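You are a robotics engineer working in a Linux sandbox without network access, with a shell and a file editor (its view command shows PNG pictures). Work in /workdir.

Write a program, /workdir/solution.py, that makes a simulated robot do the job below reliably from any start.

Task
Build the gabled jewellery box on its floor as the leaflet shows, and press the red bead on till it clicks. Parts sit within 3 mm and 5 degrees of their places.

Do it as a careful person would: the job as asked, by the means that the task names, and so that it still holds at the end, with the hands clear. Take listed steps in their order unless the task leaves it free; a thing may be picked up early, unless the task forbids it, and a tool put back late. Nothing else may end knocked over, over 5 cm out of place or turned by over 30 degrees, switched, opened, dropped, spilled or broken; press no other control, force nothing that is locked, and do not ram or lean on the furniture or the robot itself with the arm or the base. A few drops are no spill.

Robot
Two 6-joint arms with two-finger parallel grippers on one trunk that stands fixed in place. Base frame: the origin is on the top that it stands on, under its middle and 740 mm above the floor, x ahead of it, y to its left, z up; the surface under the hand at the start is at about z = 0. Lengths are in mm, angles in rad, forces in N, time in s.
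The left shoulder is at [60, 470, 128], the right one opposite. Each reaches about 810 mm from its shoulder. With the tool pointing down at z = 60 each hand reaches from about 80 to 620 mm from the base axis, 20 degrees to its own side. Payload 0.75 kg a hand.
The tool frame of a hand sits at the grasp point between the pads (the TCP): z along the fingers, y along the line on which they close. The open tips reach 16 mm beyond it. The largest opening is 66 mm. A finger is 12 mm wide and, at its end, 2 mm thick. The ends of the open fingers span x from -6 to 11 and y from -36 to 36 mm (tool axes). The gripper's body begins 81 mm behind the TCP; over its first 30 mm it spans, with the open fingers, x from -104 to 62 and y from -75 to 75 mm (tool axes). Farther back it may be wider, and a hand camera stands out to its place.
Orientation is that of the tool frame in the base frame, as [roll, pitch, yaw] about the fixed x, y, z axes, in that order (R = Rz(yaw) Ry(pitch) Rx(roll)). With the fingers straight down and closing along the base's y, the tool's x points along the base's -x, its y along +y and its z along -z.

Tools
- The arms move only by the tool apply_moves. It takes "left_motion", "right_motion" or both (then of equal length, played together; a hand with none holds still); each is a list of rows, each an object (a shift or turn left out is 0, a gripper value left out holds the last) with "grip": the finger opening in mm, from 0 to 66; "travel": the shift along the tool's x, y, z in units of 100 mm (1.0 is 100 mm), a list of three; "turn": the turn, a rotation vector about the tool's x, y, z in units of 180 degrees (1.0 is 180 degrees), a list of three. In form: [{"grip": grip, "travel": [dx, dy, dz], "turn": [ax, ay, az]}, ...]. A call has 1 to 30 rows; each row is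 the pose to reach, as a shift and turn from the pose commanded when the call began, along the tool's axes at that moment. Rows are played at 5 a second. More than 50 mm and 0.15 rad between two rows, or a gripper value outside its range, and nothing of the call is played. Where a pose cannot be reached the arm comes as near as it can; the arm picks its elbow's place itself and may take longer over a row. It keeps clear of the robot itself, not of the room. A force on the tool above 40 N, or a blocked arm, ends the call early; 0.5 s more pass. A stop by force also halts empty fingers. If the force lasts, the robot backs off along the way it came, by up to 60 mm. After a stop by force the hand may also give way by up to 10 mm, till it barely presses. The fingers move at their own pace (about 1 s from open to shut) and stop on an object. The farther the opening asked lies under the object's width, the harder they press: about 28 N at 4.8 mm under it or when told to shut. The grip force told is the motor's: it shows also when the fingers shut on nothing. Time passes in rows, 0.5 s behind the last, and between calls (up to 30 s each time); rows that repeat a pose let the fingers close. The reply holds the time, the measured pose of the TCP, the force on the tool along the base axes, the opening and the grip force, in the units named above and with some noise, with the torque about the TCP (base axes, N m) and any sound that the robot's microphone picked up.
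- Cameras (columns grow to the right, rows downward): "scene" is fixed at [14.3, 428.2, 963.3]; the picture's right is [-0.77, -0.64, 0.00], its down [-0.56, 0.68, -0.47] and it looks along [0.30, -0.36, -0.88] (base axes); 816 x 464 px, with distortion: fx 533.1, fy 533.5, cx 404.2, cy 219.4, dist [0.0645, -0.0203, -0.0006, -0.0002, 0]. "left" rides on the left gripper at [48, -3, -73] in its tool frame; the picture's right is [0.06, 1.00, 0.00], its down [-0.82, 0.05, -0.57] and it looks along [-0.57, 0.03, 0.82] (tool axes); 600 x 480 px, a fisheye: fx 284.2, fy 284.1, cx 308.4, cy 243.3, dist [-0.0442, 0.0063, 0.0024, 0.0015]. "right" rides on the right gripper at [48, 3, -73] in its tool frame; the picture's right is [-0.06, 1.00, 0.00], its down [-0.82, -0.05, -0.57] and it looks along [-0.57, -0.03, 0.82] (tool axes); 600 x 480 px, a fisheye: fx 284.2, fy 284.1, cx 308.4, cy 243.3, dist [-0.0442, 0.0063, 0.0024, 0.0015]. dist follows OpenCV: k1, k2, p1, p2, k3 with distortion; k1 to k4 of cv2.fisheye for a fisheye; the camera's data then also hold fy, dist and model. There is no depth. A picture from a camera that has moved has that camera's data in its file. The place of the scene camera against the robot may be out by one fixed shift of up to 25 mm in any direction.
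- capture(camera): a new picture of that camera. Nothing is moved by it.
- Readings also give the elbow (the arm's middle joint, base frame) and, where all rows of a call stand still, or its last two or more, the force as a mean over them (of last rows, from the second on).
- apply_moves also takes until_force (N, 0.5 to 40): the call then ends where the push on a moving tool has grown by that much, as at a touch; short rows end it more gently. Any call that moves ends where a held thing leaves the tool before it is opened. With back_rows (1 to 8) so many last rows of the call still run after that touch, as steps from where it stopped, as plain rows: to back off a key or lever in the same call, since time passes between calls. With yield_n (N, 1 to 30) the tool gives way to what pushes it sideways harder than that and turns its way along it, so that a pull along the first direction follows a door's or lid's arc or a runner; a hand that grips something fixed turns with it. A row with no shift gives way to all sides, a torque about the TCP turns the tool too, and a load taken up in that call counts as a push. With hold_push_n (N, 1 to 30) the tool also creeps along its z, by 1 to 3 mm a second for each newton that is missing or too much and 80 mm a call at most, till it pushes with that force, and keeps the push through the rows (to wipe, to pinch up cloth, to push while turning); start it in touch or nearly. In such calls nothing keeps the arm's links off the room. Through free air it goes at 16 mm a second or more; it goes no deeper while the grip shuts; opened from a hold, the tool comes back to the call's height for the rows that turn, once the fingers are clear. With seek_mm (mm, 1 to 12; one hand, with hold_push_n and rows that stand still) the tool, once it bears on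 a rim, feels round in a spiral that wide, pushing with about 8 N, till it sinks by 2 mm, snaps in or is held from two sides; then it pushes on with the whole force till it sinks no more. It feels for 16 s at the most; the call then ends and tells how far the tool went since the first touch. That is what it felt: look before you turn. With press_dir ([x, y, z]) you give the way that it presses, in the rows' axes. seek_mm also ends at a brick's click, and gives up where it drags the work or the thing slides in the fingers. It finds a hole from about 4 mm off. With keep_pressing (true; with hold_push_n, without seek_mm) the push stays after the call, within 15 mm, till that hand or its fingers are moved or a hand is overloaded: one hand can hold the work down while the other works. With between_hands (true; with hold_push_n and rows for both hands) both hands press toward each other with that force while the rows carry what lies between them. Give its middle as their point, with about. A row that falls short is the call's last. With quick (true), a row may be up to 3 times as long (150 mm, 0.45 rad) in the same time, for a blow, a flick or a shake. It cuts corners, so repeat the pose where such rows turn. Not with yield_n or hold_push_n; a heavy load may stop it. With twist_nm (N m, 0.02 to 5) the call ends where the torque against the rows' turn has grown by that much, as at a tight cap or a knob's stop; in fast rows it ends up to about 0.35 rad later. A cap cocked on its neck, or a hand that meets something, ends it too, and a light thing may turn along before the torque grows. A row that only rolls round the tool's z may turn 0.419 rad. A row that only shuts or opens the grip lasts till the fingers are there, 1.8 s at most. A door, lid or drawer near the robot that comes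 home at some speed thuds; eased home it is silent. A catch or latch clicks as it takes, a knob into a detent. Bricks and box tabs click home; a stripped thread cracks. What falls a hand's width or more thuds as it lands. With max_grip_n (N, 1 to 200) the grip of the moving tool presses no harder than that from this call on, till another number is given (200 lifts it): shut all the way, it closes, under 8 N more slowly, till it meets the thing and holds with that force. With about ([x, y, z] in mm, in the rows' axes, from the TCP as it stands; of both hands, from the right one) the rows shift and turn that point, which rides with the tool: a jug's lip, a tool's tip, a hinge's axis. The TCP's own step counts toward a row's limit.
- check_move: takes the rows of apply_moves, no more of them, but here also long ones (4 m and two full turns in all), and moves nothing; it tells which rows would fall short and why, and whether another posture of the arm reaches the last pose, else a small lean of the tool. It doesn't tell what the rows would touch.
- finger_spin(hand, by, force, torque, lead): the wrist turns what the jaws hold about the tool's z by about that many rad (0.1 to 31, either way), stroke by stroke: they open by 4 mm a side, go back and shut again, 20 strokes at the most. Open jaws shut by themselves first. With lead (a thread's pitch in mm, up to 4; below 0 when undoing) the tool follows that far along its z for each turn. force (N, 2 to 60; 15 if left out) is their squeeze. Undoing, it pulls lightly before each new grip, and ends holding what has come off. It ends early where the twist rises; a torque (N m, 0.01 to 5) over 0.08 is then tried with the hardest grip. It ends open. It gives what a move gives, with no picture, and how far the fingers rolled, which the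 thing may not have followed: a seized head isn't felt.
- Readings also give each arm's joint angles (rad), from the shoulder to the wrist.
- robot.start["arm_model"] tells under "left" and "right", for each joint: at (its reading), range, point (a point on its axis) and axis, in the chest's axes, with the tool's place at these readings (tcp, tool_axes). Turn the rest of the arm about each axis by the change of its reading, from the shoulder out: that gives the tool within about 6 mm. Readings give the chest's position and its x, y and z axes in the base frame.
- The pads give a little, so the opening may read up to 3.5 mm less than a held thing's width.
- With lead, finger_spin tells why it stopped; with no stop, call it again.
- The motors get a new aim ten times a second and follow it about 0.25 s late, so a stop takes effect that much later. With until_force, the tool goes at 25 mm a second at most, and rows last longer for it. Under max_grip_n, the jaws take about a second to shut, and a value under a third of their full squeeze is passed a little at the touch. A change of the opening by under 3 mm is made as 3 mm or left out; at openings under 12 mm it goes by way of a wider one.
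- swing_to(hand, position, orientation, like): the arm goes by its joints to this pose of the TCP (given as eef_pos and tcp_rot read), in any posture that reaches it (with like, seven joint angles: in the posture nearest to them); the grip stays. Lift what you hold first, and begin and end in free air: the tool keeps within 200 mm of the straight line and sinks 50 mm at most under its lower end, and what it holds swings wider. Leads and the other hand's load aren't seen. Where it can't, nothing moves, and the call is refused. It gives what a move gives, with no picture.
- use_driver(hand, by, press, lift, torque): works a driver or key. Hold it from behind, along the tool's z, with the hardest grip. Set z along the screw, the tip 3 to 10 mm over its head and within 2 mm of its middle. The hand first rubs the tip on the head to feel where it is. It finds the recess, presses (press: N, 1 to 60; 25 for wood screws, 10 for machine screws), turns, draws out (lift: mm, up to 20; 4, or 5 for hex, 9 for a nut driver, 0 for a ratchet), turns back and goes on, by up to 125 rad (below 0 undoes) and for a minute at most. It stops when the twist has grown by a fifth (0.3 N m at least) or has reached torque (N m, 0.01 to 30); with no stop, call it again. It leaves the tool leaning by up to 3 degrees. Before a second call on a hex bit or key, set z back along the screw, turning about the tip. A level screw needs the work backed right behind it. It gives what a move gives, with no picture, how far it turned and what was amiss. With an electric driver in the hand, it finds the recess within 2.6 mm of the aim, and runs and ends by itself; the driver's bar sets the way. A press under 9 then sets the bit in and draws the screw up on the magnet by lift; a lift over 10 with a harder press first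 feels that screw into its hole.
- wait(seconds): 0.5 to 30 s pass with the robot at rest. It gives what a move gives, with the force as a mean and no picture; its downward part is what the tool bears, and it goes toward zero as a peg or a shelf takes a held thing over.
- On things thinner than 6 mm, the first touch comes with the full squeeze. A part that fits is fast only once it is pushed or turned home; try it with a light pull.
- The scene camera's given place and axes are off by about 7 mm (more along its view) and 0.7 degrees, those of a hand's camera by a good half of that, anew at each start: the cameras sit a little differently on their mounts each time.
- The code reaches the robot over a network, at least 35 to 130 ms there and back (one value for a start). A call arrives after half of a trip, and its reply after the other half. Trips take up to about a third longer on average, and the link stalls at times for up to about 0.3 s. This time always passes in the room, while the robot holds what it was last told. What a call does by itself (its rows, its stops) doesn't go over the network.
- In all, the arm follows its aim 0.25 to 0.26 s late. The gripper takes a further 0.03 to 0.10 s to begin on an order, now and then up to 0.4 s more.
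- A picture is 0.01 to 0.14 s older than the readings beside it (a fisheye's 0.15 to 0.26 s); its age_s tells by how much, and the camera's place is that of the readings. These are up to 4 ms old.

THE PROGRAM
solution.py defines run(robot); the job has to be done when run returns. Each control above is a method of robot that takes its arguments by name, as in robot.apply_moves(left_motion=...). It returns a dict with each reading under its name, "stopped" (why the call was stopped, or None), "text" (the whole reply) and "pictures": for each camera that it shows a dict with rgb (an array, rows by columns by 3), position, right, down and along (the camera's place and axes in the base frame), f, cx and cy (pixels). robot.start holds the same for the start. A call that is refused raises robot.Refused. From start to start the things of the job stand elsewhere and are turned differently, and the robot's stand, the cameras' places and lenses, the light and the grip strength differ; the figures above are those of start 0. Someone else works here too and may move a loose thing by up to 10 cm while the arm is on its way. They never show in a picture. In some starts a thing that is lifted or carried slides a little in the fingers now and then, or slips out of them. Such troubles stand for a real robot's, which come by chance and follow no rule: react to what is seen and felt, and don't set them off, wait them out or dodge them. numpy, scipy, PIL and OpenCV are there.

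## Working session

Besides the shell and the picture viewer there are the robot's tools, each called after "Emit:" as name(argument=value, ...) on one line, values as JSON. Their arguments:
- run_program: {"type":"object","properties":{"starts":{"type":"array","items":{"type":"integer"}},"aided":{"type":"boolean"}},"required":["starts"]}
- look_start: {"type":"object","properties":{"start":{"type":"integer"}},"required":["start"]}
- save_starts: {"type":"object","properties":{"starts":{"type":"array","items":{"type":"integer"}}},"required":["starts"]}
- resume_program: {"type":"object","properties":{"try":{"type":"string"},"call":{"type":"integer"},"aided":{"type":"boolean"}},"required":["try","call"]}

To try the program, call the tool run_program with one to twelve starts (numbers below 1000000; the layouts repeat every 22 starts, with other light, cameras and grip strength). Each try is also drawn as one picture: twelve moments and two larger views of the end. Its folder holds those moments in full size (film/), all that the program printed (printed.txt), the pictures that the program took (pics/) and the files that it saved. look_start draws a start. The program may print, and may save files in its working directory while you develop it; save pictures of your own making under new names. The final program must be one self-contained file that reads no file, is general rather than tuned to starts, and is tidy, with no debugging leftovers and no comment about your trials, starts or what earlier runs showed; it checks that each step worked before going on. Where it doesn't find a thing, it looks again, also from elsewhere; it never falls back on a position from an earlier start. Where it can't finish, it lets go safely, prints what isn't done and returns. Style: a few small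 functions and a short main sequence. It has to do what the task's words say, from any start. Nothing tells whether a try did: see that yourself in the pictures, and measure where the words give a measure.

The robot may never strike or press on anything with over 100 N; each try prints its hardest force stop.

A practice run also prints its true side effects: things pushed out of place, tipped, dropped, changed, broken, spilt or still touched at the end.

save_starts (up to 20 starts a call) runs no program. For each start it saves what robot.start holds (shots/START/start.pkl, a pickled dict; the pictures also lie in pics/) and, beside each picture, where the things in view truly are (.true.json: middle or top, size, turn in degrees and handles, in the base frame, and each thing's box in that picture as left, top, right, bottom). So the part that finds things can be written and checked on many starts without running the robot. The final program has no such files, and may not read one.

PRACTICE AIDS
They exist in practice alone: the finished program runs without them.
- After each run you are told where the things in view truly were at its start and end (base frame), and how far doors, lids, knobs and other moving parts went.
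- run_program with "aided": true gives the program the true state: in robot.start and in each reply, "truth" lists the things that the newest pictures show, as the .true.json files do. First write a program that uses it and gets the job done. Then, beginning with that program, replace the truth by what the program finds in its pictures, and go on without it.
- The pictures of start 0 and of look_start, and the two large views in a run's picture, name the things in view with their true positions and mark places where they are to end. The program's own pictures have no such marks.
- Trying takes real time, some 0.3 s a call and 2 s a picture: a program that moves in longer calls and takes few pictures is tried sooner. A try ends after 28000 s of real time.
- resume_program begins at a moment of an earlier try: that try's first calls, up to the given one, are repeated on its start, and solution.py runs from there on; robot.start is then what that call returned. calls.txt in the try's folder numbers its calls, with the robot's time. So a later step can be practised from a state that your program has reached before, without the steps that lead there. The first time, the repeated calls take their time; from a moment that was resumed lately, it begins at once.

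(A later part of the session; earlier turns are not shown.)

```bash
cd /workdir && head -c 29000 src/50_plan.py
```

```text
# ---------------------------------------------------------------- keeping clear

SHELF, BACK_WALL = 610, 290
TRUNK = lathe(*[(50, z) for z in range(0, 700, 15)])
PEDESTAL = lathe(*[(110, z) for z in (0, 25)], *[(75, z) for z in range(40, 190, 15)], sides=32)


@functools.cache
def hand_points(gap, dense=25):
    """Points on a hand, which lie densely from the fingertips to so far behind the TCP."""
    points = np.vstack([part.points() for part in hand_parts(pose(), gap)])
    return np.vstack([thinned(points, 13), points[points[:, 2] > -dense]])


def carried_points(gap, part, held):
    """Points on a hand and on the part that it holds, if any, in the tool's frame."""
    load = [apply(inv(held), thinned(part.shape.points, 8))] if part else []
    return np.vstack([hand_points(round(gap)), *load])


class Room:
    """All that one arm has to keep clear of: the parts, the trunk, and the other arm in some postures."""

    def __init__(self, arm, parts, other=None, postures=()):
        robot = [apply(arm.root() @ inv(arm.shoulder), TRUNK)]
        for q in postures:
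            robot += [other.forearm(q), apply(other.tool(q), hand_points(round(other.gap)))]
        self.arm, self.robot = arm, cKDTree(np.vstack(robot))
        self.own_base = cKDTree(apply(shifted(arm.root(), -128 * Z), PEDESTAL))
        self.things = cKDTree(np.vstack([part.points() for part in parts]), balanced_tree=False)

    def clearance(self, points, most=26):
        """Distance from points to the furniture and the things, or to a margin round the robot."""
        near = [tree.query(points, distance_upper_bound=most + margin)[0].min() - margin
                for tree, margin in ((self.things, 0), (self.robot, 25), (self.own_base, 10))]
        return min(*near, points[:, 2].min(), SHELF - points[:, 2].max(), BACK_WALL - points[:, 0].max(), most)

    def clearance_at(self, q, load):
        """The clearance of the forearm and of load, which are points that ride with the tool."""
        return min(self.clearance(apply(self.arm.tool(q), load)), self.clearance(self.arm.forearm(q)))

    def passable(self, a, b, load, needed):
        """Whether the swing from a to b keeps the needed clearance."""
        way = travel_between(*self.arm.tool(np.array([np.linspace(a, b, 9)[:-1], np.linspace(a, b, 9)[1:]]))).sum()
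        qs = np.linspace(a, b, int(way / 14) + 3)[1:]
        return all(self.clearance_at(q, load) > needed(q) for q in RANDOM.permutation(qs))

    def retreats(self, q):
        """Postures farther from the work than q."""
        T = self.arm.tool(q)
        axes = [Z, unit((self.arm.root() - T)[:3, 3] * [1, 1, 0])]
        ways = np.array([(40, 0), (50, 50), (100, 0), (110, 90), (200, 40), (220, 170)]) @ axes
        return np.vstack([self.arm.joints(shifted(T, ways)), q - np.outer((0.12, 0.3, 0.6), np.eye(6)[1])])

    def low_road(self, ends, load):
        """Free postures that bring the tool near the straight line between where it is in two postures."""
        shares, (a, b) = np.arange(0, 1, 0.2)[:, None], self.arm.tool(ends)[:, :3, 3]
        T = self.arm.tool(ends[0] + shares * (ends[1] - ends[0]))
        T[:, :3, 3] = a + shares * (b - a)
        qs = self.arm.joints(shifted(T[:, None], block((-100, -50, 0, 45), (0,), (-30, 0, 30, 70)))).reshape(-1, 6)
        return [q for q in qs if self.arm.strain(q) < np.inf and self.clearance_at(q, load) > 23]

    def hazards(self, stops):
        """Lengths of the swings between stops, which count more up high, near the board's edges and over other things."""
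        qs = np.linspace(stops[:, None], stops[None], 7)
        places = self.arm.tool(qs)[..., :3, 3]
        x, y, z = np.moveaxis(places[1:] + places[:-1], -1, 0) / 2
        cluttered = np.isfinite(self.things.query(np.stack([x, y, 0 * z + 48], -1), distance_upper_bound=33)[0])
        harm = abs(z) / 60 + np.maximum(abs(x + 30) - 60, 0) / 20 + 6 * ((abs(x) < 80) & (abs(y) < 120)) + cluttered
        return (norm(np.diff(places, axis=0), axis=-1) * harm).sum(0)

    def route(self, goal, load):
        """Postures to swing through in order to get to goal, or None. A part is carried where a fall would do least harm."""
        ends = np.array([self.arm.q, goal])
        tools, clear = self.arm.tool(ends), np.array([self.clearance_at(q, load) for q in ends])
        detours = ends.mean(0) + RANDOM.standard_normal((8, 6)) * 0.4 - 0.5 * np.eye(6)[1]
        stops = np.vstack([self.retreats(ends[0]), self.retreats(ends[1]), detours])
        stops = np.vstack([ends, stops[((LOWEST < stops) & (stops < HIGHEST)).all(1)]])
        if self.arm.load:
            stops = np.vstack([stops, *self.low_road(ends, load)])
        costs = self.hazards(stops) / 150 if self.arm.load else 0
        for least, growth in ((25, 0.15), (12, 0.15), (8, 0.04)):
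            def needed(q):
                return min(least, *(clear + growth * travel_between(tools, self.arm.tool(q)))) - 2
            route = clear[1] > 0 and shortest_way(stops, lambda a, b: self.passable(a, b, load, needed), costs)
            if route:
                return route
        return None


def travel_between(A, B):
    """About how far the farthest point of a hand goes between two tool poses."""
    distance, degrees = gap_between(A, B)
    return distance + 2 * degrees


def shortest_way(stops, passable, costs=0):
    """The shortest chain of passable steps from the first of the stops to the second, or None."""
    costs, proven = costs + np.abs(stops - stops[:, None]).max(2) + 0.5, set()
    while True:
        before, way = dijkstra(costs, indices=0, return_predecessors=True)[1], [1]
        while way[0] > 0:
            way.insert(0, before[way[0]])
        if way[0] < 0:
            return None
        for step in itertools.pairwise(way):
            if step not in proven and not passable(*stops[list(step)]):
                costs[step] = 0
                break
            proven.add(step)
        else:
            return list(stops[way[1:]])


# ---------------------------------------------------------------- grasps

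def pinches(xs, ys, zs, axes, width):
    return [(point, axis, width) for point in itertools.product(xs, ys, zs) for axis in axes]


PAD = np.array([2., 0., 9.])
LIFT, HOVER, SLACK, SCOOP = 45., 28., 12, 50
ASKEW = ((0, 0), (15, 0), (26, 0), (33, 0), (33, 3), (42, 3))
AROUND = [turn(Z, degrees) @ X for degrees in range(0, 180, 30)]
PINCHES = {'post': pinches([0], [0], [52, 64], [X, Y], 16),
           'long wall': pinches([0], [0], [15, 60], [X], 5), 'short wall': pinches([0], [0], [15, 60], [X], 5),
           'insert': pinches([0], [0], [42], [X], 7), 'frame': pinches([0], [0], [19], [X], 16),
           'gable': pinches([0], [0], [28], [X], 5) + pinches([0], [-15, 15], [25], [X], 5),
           'panel': pinches([3], [0], [16], [Y], 22),
           'beam': pinches([0], [0], [10.5], [X], 17) + pinches([0], [0], [20], AROUND, 5),
           'bead': pinches([0], [0], [12.5], AROUND, 16)}
SPARE_PINCHES = {
    'post': pinches([0], [0], [10, 24, 38], [X, Y], 16),
    'long wall': pinches([0], [-70, -40, 0, 40, 70], [5, 70], [X], 5) + pinches([0], [-70, 70], [37.5], [X], 5),
    'short wall': pinches([0], [-31, 0, 31], [5, 70], [X], 5) + pinches([0], [-31, 31], [37.5], [X], 5),
    'insert': pinches([-35, 35], [0], [18], [X], 4) + pinches([0], [-68.5, 68.5], [18], [Y], 4)
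    + pinches([-32, 32], [0], [13], [Z], 26) + pinches([0], [-50, 50], [42], [X], 7),
    'frame': pinches([0], [-89, 89], [4], [Z], 8) + pinches([0], [-40, 40], [19], [X], 16),
    'gable': pinches([0], [-20, 20], [20.5], [X], 5) + pinches([0], [-33, 33], [4.5], [X], 5)
    + pinches([0], [0], [-1.7], [X], 5) + pinches([-5.5, 0, 5.5], [0], [54], [Y], 5)
    + pinches([-5.5, 5.5], [0], [-8], [Y], 30),
    'panel': pinches([-26, 26], [-83, -45, 45, 83], [2.5], [Z], 5) + pinches([0], [-83, 83], [2.5], [Z], 5),
    'beam': pinches([0], [-80, -45, 45, 80], [0, 5.3, 10.5], [X], 17) + pinches([-3, 3], [-80, -35, 35, 80], [5.3], [Z], 11),
    'bead': pinches([0], [0], [12.5], AROUND, 16) + pinches([-3.5], [0], [3.5, 10], [Y], 16)}
TOUCHES = {'post': (8, 38, 45, (90, 270)), 'gable': (2.5, 11, 40, (0, 180)),
           'long wall': (2.5, 37.5, 55, range(0, 360, 45)), 'short wall': (2.5, 37.5, 55, range(0, 360, 45))}


def records(grasps):
    """Each grasp has the tool's pose in the part's frame once it holds, and the pose and opening that it shuts from."""
    fields = [('held', float, (4, 4)), ('start', float, (4, 4)), ('width', float), ('opening', float), ('cost', float)]
    return np.array(grasps, fields).view(np.recarray)


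def clears(kind, T, opening):
    return SHAPES[kind].depth(apply(T, hand_points(opening))).max() < -1


def pinch_poses(kind, point, axis, width, degrees):
    """Poses of the tool, so many degrees apart, in which the pads pinch a point and the hand clears the part."""
    down = X if axis[2] else -Z
    axes = np.array([np.c_[np.cross(s * axis, down), s * axis, down] for s in SIGNS])
    poses = pose(axes[:, None] @ turn(Y, np.arange(-180, 180, degrees)), point).reshape(-1, 4, 4) @ pose(p=-PAD)
    return [T for T in poses if clears(kind, T, width + 3)]


@functools.cache
def usual_grasps(kind):
    """The grasps that are fit for putting a part in. Fingers that come from the side would hide the bead."""
    return records([(T, T, width, width + SLACK, 6 * (width < PINCHES[kind][0][2]) + abs(point[1]) / 10)
                    for point, axis, width in PINCHES[kind] for T in pinch_poses(kind, point, axis, width, 5)
                    if kind != 'bead' or T[2, 2] < -0.85])


@functools.cache
def all_grasps(kind):
    return records(usual_grasps(kind).tolist() + [
        (T, T, width, width + SLACK, 2)
        for point, axis, width in SPARE_PINCHES[kind] for T in pinch_poses(kind, point, axis, width, 10)])


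@functools.cache
def narrow_grasps(kind):
    return records([(T, T, width, width + SLACK / 2, cost + 2) for T, _, width, _, cost in all_grasps(kind).tolist()])


@functools.cache
def scoops(kind):
    """Grasps that begin askew, with one finger under a free edge, which it lifts as it shuts."""
    found = []
    for grasp, s, (degrees, back) in itertools.product(all_grasps(kind), SIGNS, ASKEW):
        edge = grasp.held @ pose(turn(X, -s * degrees), (0, s * (grasp.width / 2 + 2), 4))
        start = edge @ pose(p=(0, -s * SCOOP / 2, -4 - back))
        if grasp.cost == 2 and kind != 'bead' and clears(kind, start, SCOOP):
            found.append((grasp.held @ pose(p=-back * Z), start, grasp.width, SCOOP, 2.5 + (degrees / 30) ** 2 + back / 4))
    return records(found)


@functools.cache
def touches(kind):
    """Poses in which both fingertips stand on a long face of a plate or post."""
    half, level, opening, azimuths = TOUCHES[kind]
    found = []
    for side, azimuth, tilt in itertools.product(QUARTERS[::1 + (kind in PLATES)], azimuths, range(-30, 46, 15)):
        T = side @ pose(turn(Y, 90) @ pointing(azimuth, tilt), (-half, 0, level)) @ pose(p=(-2, 0, -17 - 0.09 * abs(tilt)))
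        found.append((T, T, 0, opening, (tilt / 80) ** 2))
    return records(found)


def pokes():
    """Poses in which the shut fingertips stand on top of the bead."""
    poses = [pose(pointing(azimuth, tilt), (16.5 + tilt / 15) * Z) @ pose(p=(-2, 0, -16))
             for azimuth in range(0, 360, 15) for tilt in range(0, 31, 5)]
    return records([(T, T, 0, 0, 10 * (1 + T[2, 2])) for T in poses])


def is_usual(kind, held):
    distance, degrees = gap_between(held @ pose(p=PAD), usual_grasps(kind).held @ pose(p=PAD))
    return ((distance < 12) & (degrees < 18)).any()


# ---------------------------------------------------------------- getting hold of a part

def awkwardness(T):
    """Grows as the hand's camera comes to lie above the fingers, where they hide what is under them."""
    return 2 * np.maximum(T[..., 2, 0], 0) + 0.5 * np.maximum(T[..., 2, 2] + 0.6, 0)


def way_out(T):
    """Straight up for fingers that stand side by side, else back along them."""
    return Z if abs(T[2, 1]) < 0.3 and T[2, 2] < 0 else -T[:3, 2]


def headroom(T, opening):
    points = apply(T, hand_points(opening, 85))
    return (points[:, 2] - ground(points)).min()


def tightness(room, T, q, rise, opening):
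    """Grows as the hand comes near to something on its way in to T, or as it shuts there; inf if it is too near."""
    if headroom(T, opening) < -0.7:
        return np.inf
    hand, shutting = hand_points(opening, 85), (1, 0.7, 0.4, 0.1) if opening == SCOOP else (1,)
    tips, rest = np.vstack([hand[hand[:, 2] > -5] * [1, share, 1] for share in shutting]), hand[hand[:, 2] <= -5]
    near = min(room.clearance(apply(T, rest), 14), room.clearance(apply(shifted(T, Z), tips), 10) + 3)
    if near > 4:
        before = np.vstack([apply(shifted(T, away * way_out(T)), hand_points(opening)) for away in (12, 30, rise)])
        near = min(near, room.clearance(before, 14) + 2 * (way_out(T)[2] < 1), room.clearance(room.arm.forearm(q)) - 10)
    return (max(14 - near, 0) / 8) ** 2 if near > 4 else np.inf


class Holds:
    """The grasps that one arm could get on a part, with the rough cost of getting each, and a closer check."""

    def __init__(self, room, part, grasps, costs=0, check=lambda k: 0, meetings=None):
        self.room, self.arm, self.part, self.grasps, self.meetings = room, room.arm, part, grasps, meetings
        self.costs, self.check = grasps.cost + costs, functools.cache(check)


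def holding(room):
    arm = room.arm
    return Holds(room, arm.load, records([(arm.grasp, arm.grasp, arm.opening - SLACK, arm.opening, 0)]))


def taking(room, part, grasps):
    """How an arm could take a part that lies somewhere. A pose that it has tried before counts as worse."""
    starts = part.T @ grasps.start
    q, strain = room.arm.postures(starts, LIFT)
    again = sum(np.exp(-(((starts - T) * [2, 2, 2, 0.05]) ** 2).sum((1, 2))) for T in room.arm.tries)
    return Holds(room, part, grasps, strain + 0.1 * awkwardness(starts) + 2 * again,
                 lambda k: tightness(room, starts[k], q[k], LIFT, grasps.opening[k]))


def meeting_places(room, part, held, count):
    """Poses in the free air between the arms in which one of them can hold a part, and their costs."""
    places = pose(Rotation.random(1500, RANDOM).as_matrix(), RANDOM.uniform((-170, 20, 200), (-90, 120, 280), (1500, 3)))
    places = places @ part.shape.centred
    q, costs = room.arm.postures(places @ held)
    costs = costs + awkwardness(places @ held) / 4 + gap_between(part.T, places)[1] / 300
    points = thinned(carried_points(0, part, held), 20)
    free = (k for k in np.argsort(costs) if costs[k] < np.inf and room.clearance_at(q[k], points) > 25)
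    best = list(itertools.islice(free, count))
    return places[best], costs[best]


def receiving(giving, rooms, grasps):
    """How the other arm could take a part out of the hand that a plan has given it to."""
    own, room = sorted(rooms, key=lambda room: room.arm is not giving.arm)
    part, (places, costs) = giving.part, meeting_places(own, giving.part, giving.grasp.held, 200)
    starts = places[:, None] @ grasps.held
    q, strain = room.arm.postures(starts)
    costs = costs[:, None] + strain + awkwardness(starts) / 4
    best = costs.argmin(0)
    giver, offered = cKDTree(apply(giving.grasp.held, hand_points(giving.grasp.width + SLACK))), cKDTree(part.shape.points)

    def check(k):
        hand = hand_points(grasps.opening[k])
        there, before = apply(grasps.held[k] @ pose(p=np.outer((0, -LIFT), Z)), hand)
        near = min(tree.query(points, distance_upper_bound=55)[0].min() - more
                   for tree, points, more in ((giver, there, 0), (giver, before, 22), (offered, before, -10)))
        return (max(26 - near, 0) / 10) ** 2 if near > 12 and room.clearance_at(q[best[k], k], hand) > 20 else np.inf
    return Holds(room, part, grasps, costs.min(0), check, places[best])


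# ---------------------------------------------------------------- plans

class Plan:
    """How one arm gets hold of a part, where it brings it, and what for: to seat, put down, drag, press or hold it."""

    def __init__(self, holds, k, goal, cost, purpose):
        self.arm, self.part, self.grasp = holds.arm, holds.part, holds.grasps[k]
        self.meeting = None if holds.meetings is None else holds.meetings[k]
        self.goal, self.cost, self.purpose = goal, cost, purpose


def plans_to_hold(options):
    """Plans that get hold of a part at all, each unlike those before it, and roughly the easiest first."""
    found = []
    for cost, i, k in sorted((cost, i, k) for i, holds in enumerate(options) for k, cost in enumerate(holds.costs) if cost < np.inf):
        holds, start = options[i], options[i].grasps.start[k]
        near = [T for arm, T in found if arm is holds.arm and norm((start - T) @ [*PAD, 1]) < 10]
        if len(near) < 4 and all(np.abs(start - T)[:3, :3].max() > 0.5 for T in near) and holds.check(k) < np.inf:
            found.append((holds.arm, start))
            yield Plan(holds, k, None, cost + holds.check(k), 'hold')


def direct_plan(options, goals, rise=LIFT, purpose='seat'):
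    """The easiest plan that brings a part to one of some goals in one grasp, or None."""
    best, least = None, np.inf
    for holds in options:
        ends = goals[:, None] @ holds.grasps.held
        q, strain = holds.arm.postures(ends, rise)
        costs = holds.costs + strain + awkwardness(ends) + gap_between(holds.part.T, goals)[1][:, None] / 600
        for g, k in zip(*np.unravel_index(np.argsort(costs, None)[:400], costs.shape)):
            if costs[g, k] + 0.1 < least and costs[g, k] + holds.check(k) + 0.1 < least:
                cost = costs[g, k] + holds.check(k) + tightness(holds.room, ends[g, k], q[g, k], rise, holds.grasps.opening[k])
                if cost < least:
                    best, least = Plan(holds, k, goals[g], cost, purpose), cost
    return best


def resting_places(part, room):
    """Poses in which a part would stand flat and free, on the board or on the table before it."""
    spots = np.mgrid[-230:101:25, -250:301:25].reshape(2, -1).T
    places = np.array([at(x, y, 0, degrees) for x, y in spots for degrees in range(0, 360, 30)])
    levels = ground(apply(places, block(*zip(part.shape.low - 5, part.shape.high + 5))))
    places[:, 2, 3] = levels[:, 0] - part.shape.low[2]
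    places = places[(np.ptp(levels, axis=1) == 0) & (levels[:, 0] <= BOARD_TOP)]
    near = room.things.query(apply(shifted(places, 12 * Z), thinned(part.shape.points, 14)), distance_upper_bound=11.5)
    return places[np.isinf(near[0]).all(1)]


def ease(arm, poses, held, costs):
    """For each of some poses of a part, the least cost at which an arm gets there with one of some grasps."""
    some = some_of(np.flatnonzero(np.isfinite(costs) & (held[:, :3, 2] @ poses[0, 2, :3] < 0.3)), 30)
    tools = poses[:, None] @ held[some]
    return (arm.postures(tools, LIFT)[1] + 0.5 * awkwardness(tools) + costs[some]).min(1, initial=np.inf)


def plan_by_way_of_table(options, rooms, goals, rise, lean=np.eye(4)):
    """A plan that puts a part down where an arm can take it anew for its goal, or None."""
    part, found = options[0].part, []
    grasps, places = usual_grasps(part.kind), resting_places(part, rooms[0])
    ends = goals[:, None] @ grasps.held
    costs = np.min([ease(holds.arm, places @ lean, holds.grasps.held, holds.costs) for holds in options], 0)
    costs += np.min([ease(room.arm, places, grasps.held, grasps.cost + (room.arm.postures(ends, rise)[1] + awkwardness(ends)).min(0))
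                     for room in rooms], 0)
    for k in np.argsort(costs)[:60]:
        plan = costs[k] < np.inf and direct_plan(options, places[k][None] @ lean, purpose='put down')
        onward = plan and direct_plan([taking(room, new_part(part.kind, places[k]), grasps) for room in rooms], goals, rise)
        if onward:
            plan.cost += onward.cost
            found.append(plan)
        if len(found) > 3:
            break
    return min(found, key=lambda plan: plan.cost, default=None)


def plan_to_right(options, rooms, goals, rise):
    """A plan that sets an overturned bead down so that it tips onto its base, or else onto its side; or None."""
    leans = [pose(turn(Y, degrees), 9.5 * Z) @ SHAPES['bead'].centred for degrees in (22, 112)]
    return next(filter(None, (plan_by_way_of_table(options, rooms, goals, rise, lean) for lean in leans)), None)


def plan_by_way_of_hands(options, rooms, goals, rise):
    """A plan that gets hold of a part, if possible so that the other arm can take it over for its goal; or None."""
    plans = sorted(itertools.islice(plans_to_hold(options), 30), key=lambda plan: plan.cost)
    for plan in plans[:14]:
        if plan.cost < plans[0].cost + 3 and direct_plan([receiving(plan, rooms, usual_grasps(plan.part.kind))], goals, rise):
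            return plan
    return plans[RANDOM.integers(2) % len(plans)] if plans else None


def rescues(rooms, part):
    """All the ways of taking a part from where it lies."""
    choices = [grasps(part.kind) for grasps in (all_grasps, narrow_grasps, scoops)]
    return [taking(room, part, grasps) for room in rooms for grasps in choices if len(grasps)]


class Sliding:
    """Where a lying part can slide to. A stop gives its middle's x and y and its turn, in 100 mm and 100 degrees."""

    def __init__(self, room, part):
        axis = part.T[:3, np.abs(part.T[2, :3]).argmax()]
        level = Rotation.align_vectors([np.sign(axis[2]) * Z], [axis])[0].as_matrix() @ part.T[:3, :3]
        self.things, self.start = room.things, np.r_[part.middle()[:2], 0] / 100
        self.base = max(part.points()[:, 2].min(), min(ground(part.points()).max(), BOARD_TOP))
        flat = pose(level) @ part.shape.centred
        self.flat = shifted(flat, -apply(flat, part.shape.corners)[:, 2].min() * Z)
        self.outline = thinned(apply(self.flat, part.shape.points) * [1, 1, 0], 5)

    def ground(self, stop):
        return at(*100 * stop[:2], self.base, 100 * stop[2])

    def crowding(self, stop):
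        return np.isfinite(self.things.query(apply(self.ground(stop), self.outline + 9 * Z), distance_upper_bound=7)[0]).sum()

    def passable(self, a, b):
        counts = [self.crowding(stop) for stop in np.linspace(a, b, int(10 * norm(b - a)) + 2)]
        return counts[-1] == 0 and (np.diff(counts) <= 2).all()

    def free(self, stops):
        """Those of some stops, the nearest first, at which the part would lie clear and borne."""
        away = norm(stops - self.start, axis=1)
        borne = self.things.query(np.c_[100 * stops[:, :2], 0 * away + self.base])[0] < 4 + 100 * (self.base < 4)
        return [stops[k] for k in np.argsort(away) if away[k] > 0.08 and borne[k] and self.crowding(stops[k]) == 0]

    def around(self, reach):
        return self.free(self.start + RANDOM.uniform(-1, 1, (200, 3)) * RANDOM.choice((0.15, 0.5, 1), (200, 3)) * reach)

    def overhanging(self):
        """Stops at which a plate juts out over the board's front edge."""
        turns = (np.arange(0, 360, 45) - np.degrees(np.arctan2(*self.flat[1::-1, 1])) + 180) % 360 - 180
        return self.free(np.array([(BOARD_X[0] + max(-(self.outline @ turn(Z, degrees)[0]).min() - 22, 20), y, degrees)
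                                   for degrees in turns if abs(degrees) < 100 for y in range(-300, 381, 20)]) / 100)


def plan_to_drag(rooms, part):
    """A plan that slides a lying part on, along a free way, toward where it can be taken; or None."""
    sliding, options = Sliding(rooms[0], part), [taking(room, part, touches(part.kind)) for room in rooms]
    detours = some_of(sliding.around((1.5, 2.5, 1)), 20)
    ends = sliding.overhanging()[:20] * (part.kind in PLATES)
    if part.kind in ('post', 'gable') or sliding.base > BOARD_TOP + 4:
        ends = some_of(sliding.around(0.9), 20) + ends
    for end in ends:
        way = shortest_way(np.array([sliding.start, end, *detours]), sliding.passable)
        plan = way and direct_plan(options, sliding.ground(way[0])[None] @ sliding.flat, purpose='drag')
        if plan and any(plans_to_hold(rescues(rooms, new_part(part.kind, sliding.ground(end) @ sliding.flat)))):
            return plan
    return None


def plans_from_rest(rooms, part, step):
    """Plans for a part that lies somewhere, from the plainest to the most roundabout; each may be None."""
    options, rise = [taking(room, part, usual_grasps(part.kind)) for room in rooms], step.depth + HOVER
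    if part.kind == 'bead' and step.has_entered(part):
        yield direct_plan([taking(room, part, pokes()) for room in rooms], part.T[None], purpose='press')
    yield direct_plan(options, step.goals_for(part), rise)
    yield part.kind in STEADY and plan_by_way_of_table(options, rooms, step.goals, rise)
    yield part.kind == 'bead' and plan_to_right(rescues(rooms, part), rooms, step.goals, rise)
    yield plan_by_way_of_hands(rescues(rooms, part), rooms, step.goals, rise)
    yield part.kind in TOUCHES and plan_to_drag(rooms, part)


def plans_from_hand(rooms, part, step):
    """Plans for the part that the first room's arm holds, in the same order."""
    arm, options, rise = rooms[0].arm, [holding(rooms[0])], step.depth + HOVER
    kept = Plan(options[0], 0, step.nearest_goal(part.T), 0, 'seat')
    yield step.has_entered(part) and kept
    yield is_usual(part.kind, arm.grasp) and arm.setbacks < 3 and direct_plan(options, step.goals, rise)
    yield part.kind in STEADY and plan_by_way_of_table(options, rooms, step.goals, rise)
    yield part.kind == 'bead' and plan_to_right(options, rooms, step.goals, rise)
    yield direct_plan([receiving(kept, rooms, usual_grasps(part.kind))], step.goals, rise)
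    yield plan_by_way_of_hands([receiving(kept, rooms, all_grasps(part.kind))], rooms, step.goals, rise)
    yield part.kind in STEADY and direct_plan(options, step.goals, rise)


# ---------------------------------------------------------------- choosing viewpoints

def viewpoints(arm, room, target, points, parts, others):
    """Postures, best first, from which an arm's camera sees points near a target, across the views from others."""
    azimuth, tilt, away = (a.ravel() for a in np.meshgrid(range(-180, 180, 10), range(5, 85, 10), (80, 120, 170, 240)))
    T = pose(pointing(azimuth, tilt), target) @ pose(p=-away[:, None] * Z)
    q, strain = arm.postures(T)
    eyes = (T @ arm.mount)[:, :3, 3]
    sight = unit(target - eyes)
    costs = 0.3 * strain + norm(target - eyes, axis=1) / 130 + 2 * (sight[:, 2] + 0.5) ** 2
    costs += sum(1.5 * (sight @ unit(target - eye)) ** 2 for eye in others)
    found = []
    for k in np.argsort(costs)[:np.isfinite(costs).sum()]:
        if len(found) < 25 and room.clearance_at(q[k], hand_points(66)) > 25:
            hidden = trace(parts, eyes[k], unit(points - eyes[k]))[0] < norm(points - eyes[k], axis=1) - 2
            found.append((costs[k] + 3 * hidden.mean(), k))
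    return [q[k] for _, k in sorted(found)]
```

```bash
cd /workdir && tail -c +29001 src/50_plan.py; head -c 20000 src/60_work.py
```

```text
# ---------------------------------------------------------------- the workshop

PARK = ((250, 480, 270), 0, 0)
SURVEY = [((280, 260, 270), -60, -15), ((280, 300, 200), 40, 0), ((310, 130, 200), -90, 15), ((230, 60, 210), -10, 25),
          ((370, 340, 190), -150, 5), ((370, 100, 190), -75, 45), ((210, 280, 190), 15, 35)]
COUNTS = {'frame': 1, 'insert': 1, 'panel': 2, 'long wall': 2, 'short wall': 2, 'gable': 2, 'beam': 1, 'post': 4, 'bead': 1}
HELD_STILL = (1, 0.7, 1, 0.01, 0.02, 0.01)
HELD = (2, 0.7, 2, 0.02, 0.08, 0.02)
LOOSELY_HELD = (4, 1, 4, 0.03, 0.15, 0.03)
IN_SIGHT = (3, 3, 0.7, 0.03, 0.03, 0.04)
AT_REST = (4, 4, 1.5, 0.03, 0.03, 0.08)
SEATED = (2, 2, 3, 0.03, 0.03, 0.05)
TRIALS = (0, 0, 0.7, -0.7, 0, 1.3, -1.3, 0.7, -0.7, 0, 2, -2)
SURE, EMPTY = 0.4, 1.5


class Lost(Trouble):
    """A part is not where it was thought to be."""

    def __init__(self, part, what='is not where it was'):
        super().__init__(f'the {part.kind} {what}')
        self.part = part


class Workshop:
    """The two arms and what is known of the parts."""

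    def __init__(self, robot):
        self.arms = [Arm(robot, 'left'), Arm(robot, 'right')]
        self.parts = standing_parts()
        self.fixed = self.landmarks = self.parts[:2]
        self.unsure = set()

    def holder(self):
        return next((arm for arm in self.arms if arm.load), None)

    def other(self, arm):
        return self.arms[arm is self.arms[0]]

    def without(self, part):
        return [each for each in self.parts if each is not part]

    # ------------------------------------------------------------ getting about

    def posture(self, arm, place, azimuth, tilt):
        """Joint angles for a pose that is given for the left arm in the robot's base frame."""
        T = pose(pointing(azimuth * arm.sign, tilt), np.multiply(place, (1, arm.sign, 1)))
        return solve_chain(inv(arm.shoulder) @ T)

    def room(self, arm):
        return Room(arm, self.without(arm.load), self.other(arm), [self.other(arm).q])

    def bulk(self, arm):
        return carried_points(arm.gap, arm.load, arm.grasp)

    def route(self, arm, q):
        return self.room(arm).route(q, self.bulk(arm))

    def travel(self, arm, q):
        route = self.route(arm, q)
        if route is None:
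            raise Trouble(f'no clear way for the {arm.side} arm')
        for q in route:
            arm.swing(q)
        if arm.load:
            arm.load.T = arm.tool() @ inv(arm.grasp)

    def park(self, arm):
        q = self.posture(arm, *PARK)
        if np.abs(q - arm.q).max() > 0.1:
            self.travel(arm, q)

    # ------------------------------------------------------------ looking

    def look(self, *arms):
        reply = arms[0].rest()
        for arm in self.arms:
            arm.read(reply)
            if arm.load:
                arm.load.T = arm.tool() @ inv(arm.grasp)
        return [arm.look(self.other(arm)) for arm in arms]

    def sight_kit(self, arm):
        """Lets an arm learn from one picture of the kit; gives the view if it has."""
        view, = self.look(arm)
        view.spread = np.repeat((60, 0.1) if len(arm.sightings) < 4 else (5, 0.02), 3)
        locate_camera(view, self.parts, 40 if len(arm.sightings) < 2 else 4)
        if view.match < SURE:
            return []
        arm.learn(view)
        view.expected, view.spread = view.T, np.repeat((0.3, 0.001), 3)
        return [view]

    def calibrate(self):
        """Lets each arm look at the kit from all sides, and learn from it where its hand truly is."""
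        views = []
        for arm in self.arms[::-1]:
            arm.swing(self.posture(arm, *PARK))
        for arm in self.arms:
            for k, (place, azimuth, tilt) in enumerate(SURVEY * 2):
                if len(arm.sightings) < len(SURVEY):
                    with contextlib.suppress(Trouble):
                        arm.swing(self.posture(arm, place + 25 * Z * (k // len(SURVEY)), azimuth, tilt))
                        views += self.sight_kit(arm)
            arm.swing(self.posture(arm, *PARK))
            if len(arm.sightings) < 4:
                raise Trouble(f'the {arm.side} camera does not find the kit')
        self.parts[1].T = leaflet_pose(Evidence(views, self.without(self.parts[1])))
        return views

    def survey(self):
        """Views of the whole table from both hands, from somewhat other places each time."""
        views = []
        for arm in self.arms:
            self.park(self.other(arm))
            arm.grip(66)
            for place, azimuth, tilt in SURVEY:
                q = self.posture(arm, place + RANDOM.uniform(-25, 25, 3) + 30 * Z, azimuth + RANDOM.uniform(-15, 15), tilt)
                if arm.strain(q) < np.inf and self.room(arm).clearance_at(q, hand_points(66)) > 25 and self.route(arm, q):
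                    self.travel(arm, q)
                    views += self.look(arm)
            self.park(arm)
        fit(views, self.parts, reaches=(5, 3), trusted=self.landmarks)
        return views

    def missing(self):
        return [kind for kind, count in COUNTS.items() for _ in range(count - sum(p.kind == kind for p in self.parts))]

    def revise(self, part, views):
        """Follows a loose part that has shifted a little, and forgets a part that the views do not show."""
        others, trial = self.without(part), new_part(part.kind, part.T)
        views = best_views(views, part, others, 3)
        quality, = fit(views, others + [trial], {trial: (own_frame(part), AT_REST)}, (8, 5, 3))
        if part in self.fixed:
            if quality < 0.5 * SURE and Evidence(views, others).gain(part) < -300:
                self.fixed.remove(part)
                self.parts.remove(part)
        elif quality < 0.6 * SURE:
            self.parts.remove(part)
        elif quality > SURE and max(gap_between(part.T, trial.T)) > 3:
            part.T = trial.T

    def find_missing(self, views):
        """Checks the known parts against the views, and searches for all that are missing."""
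        for part in self.parts[2:]:
            self.revise(part, views)
        evidence = Evidence(views, self.parts)
        for kind in self.missing():
            part, quality = search(kind, evidence, TABLE)
            if quality > 0.6 * SURE:
                self.parts.append(part)
                self.unsure.add(part)
                evidence.add(part)

    def face(self, arm, room, target, points, parts, others):
        """Brings an arm's camera to a good viewpoint."""
        for q in viewpoints(arm, room, target, points, parts, others):
            if self.route(arm, q):
                return self.travel(arm, q)
        raise Trouble('no place to look from')

    def views_of(self, part):
        """Close views of a part from three sides."""
        arm, views = min(self.arms, key=lambda arm: norm(arm.root()[:3, 3] - part.middle())), []
        self.park(self.other(arm))
        arm.grip(66)
        for _ in range(3):
            self.face(arm, self.room(arm), part.middle(), thinned(part.points(), 10), self.parts, [v.T[:3, 3] for v in views])
            views += self.look(arm)
        fit(views, self.parts, reaches=(5, 3), trusted=self.landmarks)
        return views

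    def inspect(self, part):
        """Finds a loose part anew from near by."""
        evidence = Evidence(self.views_of(part), self.without(part))
        found, quality = search(part.kind, evidence, NEARBY + part.middle())
        if quality < 0.8 * SURE:
            raise Lost(part)
        if norm(found.middle() - part.middle()) < 12:
            self.unsure.discard(part)
        part.T = bead_as_it_lies(evidence.views, found.middle()).T if part.kind == 'bead' else found.T
        if part.kind == 'post':
            part.T = as_grooved(evidence.views, part, self.without(part))

    def locate(self, part, views, frame, spread, props={}):
        """Fits a part that lies near where it was thought to be, with its props; searches wider if that fails.

        The bead shows few of its edges, for glare, shadow and fingers, so less is asked of a near fit to it.
        """
        credit = 0.5 * SURE if part.kind == 'bead' else 0
        expected, fits = part.T, [(0.6 * SURE, {each: each.T for each in [part, *props]})]
        for wide, bonus in ((False, credit), (True, -0.4 * SURE)):
            if wide:
                part.T = Evidence(views, self.without(part)).climb(part.shape, frame, expected, 3 * np.array(spread))
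            free = {part: (part.T @ inv(expected) @ frame, spread)}
            for each, (seat, play) in props.items():
                each.T, free[each] = seat, (seat, play)
            quality = fit(views, self.parts, free, (12, 8, 5, 3)[wide:], self.landmarks)[0]
            fits.append((quality + bonus, {each: each.T for each in free}))
            if quality + bonus > SURE:
                break
        quality, poses = max(fits, key=lambda tried: tried[0])
        for each, T in poses.items():
            each.T = T
        if poses is fits[0][1]:
            raise Lost(part)
        return quality

    def measure(self, arm, step=None, spread=HELD):
        """Finds, with both cameras, how the part lies in the fingers and where the step's supports stand."""
        views = self.look(arm, self.other(arm))
        self.locate(arm.load, views, arm.tool() @ pose(p=PAD), spread, step.props() if step else {})
        arm.grasp = inv(arm.load.T) @ arm.tool()
        return views

    def watch(self, arm, part, T, lowest, supports):
        """Brings the other arm's camera to where it sees the part go in at pose T."""
        watcher, there = self.other(arm), new_part(part.kind, T)
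        hands = hand_parts(T @ arm.grasp, arm.gap)
        points = np.vstack([thinned(each.points(), 12) for each in [there, *supports]])
        target = there.middle() - 0.25 * np.ptp(there.points()[:, 2]) * Z
        room = Room(watcher, self.parts, arm, arm.joints(between(arm.tool(), lowest @ arm.grasp, [0, 0.5, 1])))
        eye = (T @ arm.grasp @ arm.mount)[:3, 3]
        self.face(watcher, room, target, points, self.without(part) + [there] + hands, [eye])

    def examine(self, arm, step):
        """Finds anew how a part lies in the fingers, with the other hand's camera brought near."""
        part, watcher = arm.load, self.other(arm)
        self.park(watcher)
        watcher.grip(66)
        if not step.is_over(part, 4, 0):
            for place in meeting_places(self.room(arm), part, arm.grasp, 1)[0]:
                self.travel(arm, arm.joints(place @ arm.grasp))
        self.face(watcher, self.room(watcher), part.middle(), thinned(part.points(), 10), self.parts + arm.hand(), [arm.camera()[:3, 3]])
        views, others = self.measure(arm, spread=LOOSELY_HELD), self.without(part)
        part.T = as_grooved(views, part, others) if part.kind == 'post' else likeliest_twin(part, Evidence(views, others).gain).T
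        arm.grasp = inv(part.T) @ arm.tool()
        self.unsure.discard(part)

    # ------------------------------------------------------------ handling

    def reach_for(self, plan):
        """Brings the open fingers to a part, after a look whether that still lies where it did; gives the way back."""
        arm, part, grasp = plan.arm, plan.part, plan.grasp
        planned = part.T
        way = -(planned @ grasp.start)[:3, 2] if self.holder() else way_out(planned @ grasp.start)
        arm.tries.append(planned @ grasp.start)
        arm.grip(grasp.opening)
        self.travel(arm, arm.joints(shifted(planned @ grasp.start, LIFT * way)))
        view, = self.look(arm)
        self.locate(part, [view], sight_frame(view, part), IN_SIGHT)
        if np.greater(gap_between(planned, part.T), 8).any():
            raise Lost(part, 'has moved')
        T = part.T @ grasp.start
        arm.slide(shifted(T, 14 * way))
        arm.slide(T, -3 * Z * (plan.purpose == 'drag' or headroom(T, grasp.opening) < 2))
        if gap_between(arm.tool(), T)[0] > 6:
            arm.back_off(LIFT * way)
            raise Lost(part)
        return way

    def take(self, plan, step):
        """Takes a part from where it lies, or out of the other hand."""
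        arm, part, grasp, giver = plan.arm, plan.part, plan.grasp, self.holder()
        self.park(arm if giver else self.other(arm))
        if giver:
            self.travel(giver, giver.joints(plan.meeting @ giver.grasp))
        way, askew = self.reach_for(plan), grasp.opening == SCOOP
        arm.grip(0)
        if not max(grasp.width - 4.5, EMPTY) < arm.gap < grasp.width + 2 + 12 * askew:
            arm.grip(grasp.opening)
            arm.back_off(LIFT * way)
            raise Lost(part)
        x = untwist(inv(part.T @ grasp.start @ pose(p=PAD)) @ arm.tool() @ pose(p=PAD)) * [1, 0, 1, 0, 1, 0]
        arm.load, arm.grasp = part, grasp.held @ pose(p=PAD) @ twist(x) @ pose(p=-PAD)
        arm.opening, arm.setbacks = grasp.width + SLACK, 0
        if giver:
            giver.load = None
            giver.grip(giver.opening)
            giver.back_off(-LIFT * giver.tool()[:3, 2])
        elif not step.has_entered(part):
            arm.back_off((LIFT + 30 * askew) * Z)

    def drag(self, plan):
        """Slides a lying plate under two fingertips."""
        arm, part = plan.arm, plan.part
        self.park(self.other(arm))
        self.reach_for(plan)
        self.unsure.add(part)
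        start, part.T = part.T, plan.goal
        arm.slide(plan.goal @ plan.grasp.held, 3 * unit((plan.goal @ plan.grasp.held - start @ plan.grasp.held)[:3, 3]) - 4 * Z)
        arm.slide(arm.tool())
        arm.back_off(LIFT * Z)

    def release(self, arm):
        part, arm.load = arm.load, None
        part.T = arm.tool() @ inv(arm.grasp)
        self.unsure.add(part)
        arm.grip(arm.opening)
        arm.back_off(LIFT * way_out(arm.tool()))

    def put_down(self, plan):
        arm = plan.arm
        self.park(self.other(arm))
        self.travel(arm, arm.joints(shifted(plan.goal @ arm.grasp, LIFT * Z)))
        with contextlib.suppress(Lost):
            self.measure(arm)
        arm.slide(shifted(plan.goal @ arm.grasp, 12 * Z))
        arm.slide(shifted(plan.goal @ arm.grasp, -1 * Z))
        self.release(arm)

    def put_aside(self, arm):
        """Puts the held part down where there is room, or else on what lies under it."""
        room = self.room(arm)
        plan = direct_plan([holding(room)], resting_places(arm.load, room), purpose='put down')
        if plan:
            return self.put_down(plan)
        points = apply(arm.tool(), self.bulk(arm))
        arm.back_off(min((surface(self.without(arm.load), points) - points[:, 2]).max() + 2, 0) * Z)
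        self.release(arm)

    # ------------------------------------------------------------ putting in

    def line_up(self, arm, step, entry, aside):
        """Brings the held part to just over its way in."""
        for k in range(10):
            goal = shifted(entry() @ pose(p=aside * X), 3.5 * Z - 0.3 * arm.outward())
            if np.abs(step.misses(arm.load, goal)[:, :2]).max() > 3.5:
                goal = shifted(goal, 7 * Z)
            misses = step.misses(arm.load, goal)
            miss, slack = misses.mean(0), step.slack * (1 + k / 8)
            straight = gap_between(arm.load.T, goal)[1] < 1 + k / 8 and np.ptp(misses, axis=0).max() < 2 * slack
            if straight and np.abs(misses[:, :2]).max() < slack and abs(miss[2]) < 2.5:
                return
            share = 0.7 if norm(miss) < 3 else 1
            arm.come_down(arm.aim_along(share * miss) if straight else arm.aim_for(between(arm.load.T, goal, share) @ arm.grasp))
            self.measure(arm, step, HELD_STILL)

    def enter(self, arm, step, entry, aside):
        """Tries once to get the held part started in its place; comes up again if it does not go."""
        self.line_up(arm, step, entry, aside)
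        free = arm.aim
        arm.sink((step.misses(arm.load, entry())[:, 2].mean() - 5) * Z)
        for k in range(4):
            self.measure(arm, step)
            misses = step.misses(arm.load, entry())
            if misses[:, 2].min() > 2.2:
                return True
            if step.stir and k < 3:
                arm.stir(misses.mean(0) * [1, 1, 0] - 0.7 * arm.outward() - 0.5 * Z, step.stir)
            elif k == 0 and misses[:, 2].min() > 0.8:
                arm.sink(-3 * Z)
            else:
                break
        arm.come_down(free)
        self.measure(arm, step)
        return False

    def put_in(self, plan, step):
        arm, part = plan.arm, plan.part

        def entry():
            return shifted(step.offset() @ plan.goal, step.depth * Z)

        self.park(self.other(arm))
        entered = step.has_entered(part)
        if not entered:
            arm.clicked = self.other(arm).clicked = False
            self.travel(arm, arm.joints(shifted(entry(), HOVER * Z) @ arm.grasp))
        self.watch(arm, part, part.T if entered else shifted(entry(), 4 * Z), plan.goal, step.props())
        self.measure(arm, step)
        if not entered:
            arm.come_down(arm.aim_for(shifted(entry(), 14 * Z) @ arm.grasp))
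            self.measure(arm, step, HELD_STILL)
        goal = step.place(part)
        for k, aside in enumerate(TRIALS[:4] if step.kind == 'bead' else TRIALS):
            if (entered and k == 0 or self.enter(arm, step, entry, aside)) and self.lower(arm, step, goal):
                break
        else:
            arm.setbacks += 2 * (step.kind in STEADY)
            raise Trouble(f'the {step.kind} does not go in')
        self.release(arm)
        if step.kind != 'post' or step.efforts == 1:
            with contextlib.suppress(Lost):
                self.check(step, part, self.look(arm, self.other(arm)))

    def press(self, plan, step):
        """Bears straight down on the bead, harder and harder, till it clicks or the fingertips slip off."""
        arm = plan.arm
        self.park(self.other(arm))
        self.reach_for(plan)
        self.unsure.add(plan.part)
        for force in (3, 6, 10, 14, 18, 22, 25, 28, 31, 33, 35):
            arm.bear(force)
            if arm.clicked or gap_between(arm.tool(), plan.part.T @ plan.grasp.held)[0] > 7:
                break
        arm.bear(force / 3)
        arm.bear(1)
        arm.back_off(LIFT * Z)
        if arm.clicked:
            self.tick_off(step, plan.part)

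    def lower(self, arm, step, goal):
        """Lets a part that has entered down to its seat in stages, and eases it on where it sticks.

        Tells whether it may be let go: a gable whose tab has missed the slot is lifted out instead.
        """
        stuck, stride = 0, 8
        while stuck < 3:
            miss, free = step.misses(arm.load, goal).mean(0), arm.aim
            if miss[2] > -1.3:
                break
            way = np.r_[0.7 * miss[:2], max(miss[2] - 1.5, -stride)] - 0.6 * arm.outward() * (step.kind == 'gable')
            arm.sink(way)
            with contextlib.suppress(Lost):
                self.measure(arm, step)
            left, stride = step.misses(arm.load, goal).mean(0), 16
            if step.kind.endswith('wall') and gap_between(arm.load.T, goal)[1] > 7:
                raise Trouble(f'the {step.kind} catches on its way down')
            if left[2] - miss[2] < -0.35 * way[2] and left[2] < -1.3:
                stuck, stride = stuck + 1, 6
                if way[2] < -8:
                    arm.play([(free + arm.aim) / 2])
                arm.stir(left * [1, 1, 0], 4)
                with contextlib.suppress(Lost):
                    self.measure(arm, step)
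        if step.kind != 'gable' or step.misses(arm.load, goal)[:, 2].min() > -3.5:
            return True
        arm.back_off((step.depth + 5) * Z)
        self.measure(arm, step)
        return False

    def check(self, step, part, views):
        """Takes a step as done if the views show its part seated, and the bead only if it has clicked."""
        goal = step.place(part)
        part.T = shifted(goal, max(
```

```bash
cd /workdir && tail -c +20001 src/60_work.py
```

```text
part.T[2, 3] - goal[2, 3] - 3, 0) * Z)
        self.locate(part, views, own_frame(part), SEATED, step.props())
        if step.kind == 'post':
            part.T = as_grooved(views, part, self.without(part))
        distance, degrees = gap_between(part.T, step.place(part))
        silent = step.kind == 'bead' and not any(arm.clicked for arm in self.arms)
        if silent or max(distance / 2.4, degrees / 4) > 1 + step.misfits / 20:
            step.misfits += 1
            return
        if step.kind in PLAY:
            part.T = goal
            fit(views, self.parts, {part: (goal, np.array(PLAY[step.kind]) * [2, 2, 1, 1, 1, 1])}, (5, 3), self.landmarks)
        self.tick_off(step, part)

    def tick_off(self, step, part):
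        step.part, step.seat = part, part.T
        self.fixed.append(part)
        self.unsure.discard(part)

    def centre(self, arm, step):
        """Shifts the bead that an arm holds, and the roof under it, till it stands over the middle of the floor."""
        self.watch(arm, step.part, step.part.T, step.part.T, step.props())
        for _ in range(6):
            self.measure(arm, step)
            miss = (step.supports[0].goals[0] - step.supports[0].part.T)[:3, 3]
            if norm(miss[:2]) < 0.7:
                break
            arm.sink(miss)

    def true_up(self, step):
        """Pressing can shift the roof as far as the play of all its joints adds up; if so, this brings it back."""
        bead, self.landmarks = step.part, self.parts[:2]
        views = self.views_of(bead)
        for _ in range(3):
            self.locate(bead, views, own_frame(bead), SEATED, step.props())
            options = [taking(Room(arm, self.without(bead)), bead, usual_grasps('bead')) for arm in self.arms]
            plan = norm(step.offset()[:2, 3]) > 1.5 and direct_plan(options, bead.T[None])
            if not plan:
                break
            self.take(plan, step)
            try:
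                self.centre(plan.arm, step)
            finally:
                self.release(plan.arm)
            views = self.look(*self.arms)

    # ------------------------------------------------------------ what to do next

    def plan(self, step, parts):
        """The plainest and easiest plan for one of a step's parts, or for the one that is held."""
        arms = sorted(self.arms, key=lambda arm: arm is not self.holder())
        planner = plans_from_hand if self.holder() else plans_from_rest
        for plans in zip(*[planner([Room(arm, self.without(part)) for arm in arms], part, step) for part in parts]):
            if any(plans):
                return min(filter(None, plans), key=lambda plan: plan.cost)
        arms[0].setbacks += 2
        raise Lost(parts[0], 'is out of reach')

    def carry_out(self, plan, step):
        if plan.purpose == 'drag':
            return self.drag(plan)
        if plan.purpose == 'press':
            return self.press(plan, step)
        if not plan.arm.load:
            self.take(plan, step)
        if plan.purpose == 'hold':
            self.unsure.add(plan.part)
        elif plan.purpose == 'seat':
            self.put_in(plan, step)
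        else:
            self.put_down(plan)

    def make_sure(self, part, step):
        """Has a close look at a part whose pose is in doubt."""
        if self.holder():
            self.examine(self.holder(), step)
        elif step.is_over(part, 6, 5):
            self.check(step, part, self.views_of(part))
            self.unsure.discard(part)
        else:
            self.inspect(part)

    def work_on(self, step):
        """Does the next thing that a step needs. A part that lies within the box comes before its like."""
        arm = self.holder()
        parts = [arm.load] if arm else [part for part in self.parts if part.kind == step.kind and part not in self.fixed]
        parts = [part for part in parts if (np.abs(part.points()[:, :2]) < (60, 100)).all(1).any()] or parts
        doubtful = [part for part in parts if part in self.unsure]
        if arm and arm.setbacks > 5:
            self.put_aside(arm)
        elif doubtful:
            self.make_sure(doubtful[0], step)
        elif not arm and step.kind in self.missing() and (step.searches < 3 or not parts):
            step.searches += 1
            self.find_missing(self.survey())
        else:
            self.carry_out(self.plan(step, parts), step)

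    def recover(self, trouble, step):
        """Notes what a trouble has put in doubt, and gets the hands clear."""
        arm = self.holder()
        if arm:
            arm.grip(0)
            arm.load.T, arm.setbacks = arm.tool() @ inv(arm.grasp), arm.setbacks + 1
            self.unsure.add(arm.load)
            if arm.gap < EMPTY:
                self.dropped(arm, step)
        elif isinstance(trouble, Lost) and trouble.part in self.unsure:
            self.parts.remove(trouble.part)
        elif isinstance(trouble, Lost):
            self.unsure.add(trouble.part)
        for arm in self.arms:
            inside = arm.load and step.has_entered(arm.load)
            if not inside and self.room(arm).clearance_at(arm.q, self.bulk(arm)) < 15:
                with contextlib.suppress(Trouble):
                    arm.back_off(HOVER * (Z if arm.load else way_out(arm.tool())))

    def dropped(self, arm, step):
        """A part that has left the fingers is looked for in its place if it was over that, else everywhere."""
        part, arm.load = arm.load, None
        if step.is_over(part, 6, 5):
            part.T = step.place(part)
        else:
            self.parts.remove(part)

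    def clear_away(self):
        """Lets go of what is still held, and takes both hands away from the box."""
        with contextlib.suppress(Trouble):
            if self.holder():
                self.put_aside(self.holder())
        for arm in self.arms * 2:
            with contextlib.suppress(Trouble):
                self.park(arm)
```

```bash
cd /workdir && ls runs | tail -8; cat dev/lg; for s in 44 45 48 52 56; do echo "== $s"; grep -h ROOF runs/048_start$s/printed.txt runs/048_start$s/*.txt 2>/dev/null | sort -u | head -8 | cut -c1-200; done; ls runs/048_start44 | head -20
```

```text
047_start39
047_start40
047_start41
048_start44
048_start45
048_start48
048_start52
048_start56
#!/bin/bash
# lg RUN [from-step [to-step]]: compact log
f=$(ls -d /workdir/runs/${1%/} /workdir/runs/${1%/}* 2>/dev/null | head -1)/log.txt
awk -v a=${2:-0} -v b=${3:-99} '/ STEP /{k=$4} k>=a && k<=b' $f | grep -v -E "${SKIP:-grip|watch|slide}" | sed -E 's/^ *([0-9]+) +[0-9]+ +/\1 /; s/ (long |short )?[a-z]+ q/ q/; s/OFF //' | cut -c1-${W:-150}
== 44
1360  1741       ROOF [-0.0 -1.6 0.1][0.0 -0.8 -0.4]
1364  1746       ROOF [-0.0 -1.6 0.1][0.0 -0.8 -0.4]
1371  1754       ROOF [-0.5 -1.2 0.1][0.1 0.0 -0.4]
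1375  1756       ROOF [-0.5 -1.2 0.1][0.1 0.1 -0.4]
1379  1759       ROOF [0.2 -0.2 0.3][0.0 0.2 -0.4]
1384  1764       ROOF [0.2 -0.4 0.2][0.0 0.1 -0.3]
== 45
 958  1186       ROOF [-0.0 -0.9 0.3][0.0 -2.3 -0.2]
 963  1192       ROOF [-0.0 -0.9 0.3][0.0 -2.3 -0.2]
 970  1199       ROOF [0.2 -0.9 0.1][0.1 -1.5 0.3]
 974  1202       ROOF [0.0 -0.9 0.2][0.1 -1.6 0.3]
 978  1205       ROOF [0.0 -0.6 0.2][0.1 -1.4 0.2]
 983  1209       ROOF [0.0 -1.0 0.2][0.1 -1.8 0.3]
== 48
1021  1300       ROOF [-0.1 -2.2 0.5][0.0 -2.3 -0.1]
1025  1305       ROOF [-0.1 -2.2 0.5][0.0 -2.3 -0.1]
1032  1313       ROOF [-1.3 -2.2 0.3][0.0 -1.8 0.1]
1036  1316       ROOF [-1.2 -2.3 0.4][0.1 -1.9 0.1]
1040  1318       ROOF [-0.2 -1.5 1.0][0.3 -1.7 0.1]
1044  1321       ROOF [0.5 -0.7 0.3][0.1 -1.7 0.1]
1048  1324       ROOF [0.4 -0.1 0.3][0.1 -1.8 0.1]
1053  1328       ROOF [0.3 -0.4 0.1][0.0 -1.6 0.3]
== 52
 964  1249       ROOF [-0.1 -1.7 0.3][-0.0 -2.9 0.1]
 969  1255       ROOF [-0.1 -1.7 0.3][-0.0 -2.9 0.1]
 976  1262       ROOF [0.6 -1.1 0.3][0.0 -1.2 -0.1]
 980  1266       ROOF [0.5 -1.1 0.4][0.0 -1.3 -0.1]
 984  1268       ROOF [0.6 -1.0 0.4][0.0 -1.4 -0.1]
 988  1272       ROOF [0.4 -0.8 0.4][0.1 -1.3 -0.1]
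 992  1274       ROOF [0.4 -0.6 0.4][0.0 -1.4 -0.1]
 996  1278       ROOF [0.3 -0.4 0.4][0.0 -1.2 -0.1]
== 56
1046  1406       ROOF [0.1 -0.5 0.5][0.0 -2.0 0.1]
1050  1410       ROOF [0.1 -0.5 0.5][0.0 -2.0 0.1]
1057  1418       ROOF [-1.1 -0.4 0.2][0.1 1.3 0.2]
1061  1421       ROOF [-1.1 -0.5 0.3][0.1 1.2 0.2]
1065  1424       ROOF [-0.5 -0.2 0.2][0.1 1.3 0.2]
1070  1428       ROOF [-0.8 -0.5 0.3][0.2 0.9 0.2]
act1089.pkl
act1100.pkl
act1329.pkl
calls.txt
film
film.png
log.txt
pics
printed.txt
solution.py
state00.pkl
state01.pkl
state02.pkl
state03.pkl
state04.pkl
state05.pkl
state06.pkl
state07.pkl
state08.pkl
state09.pkl
```

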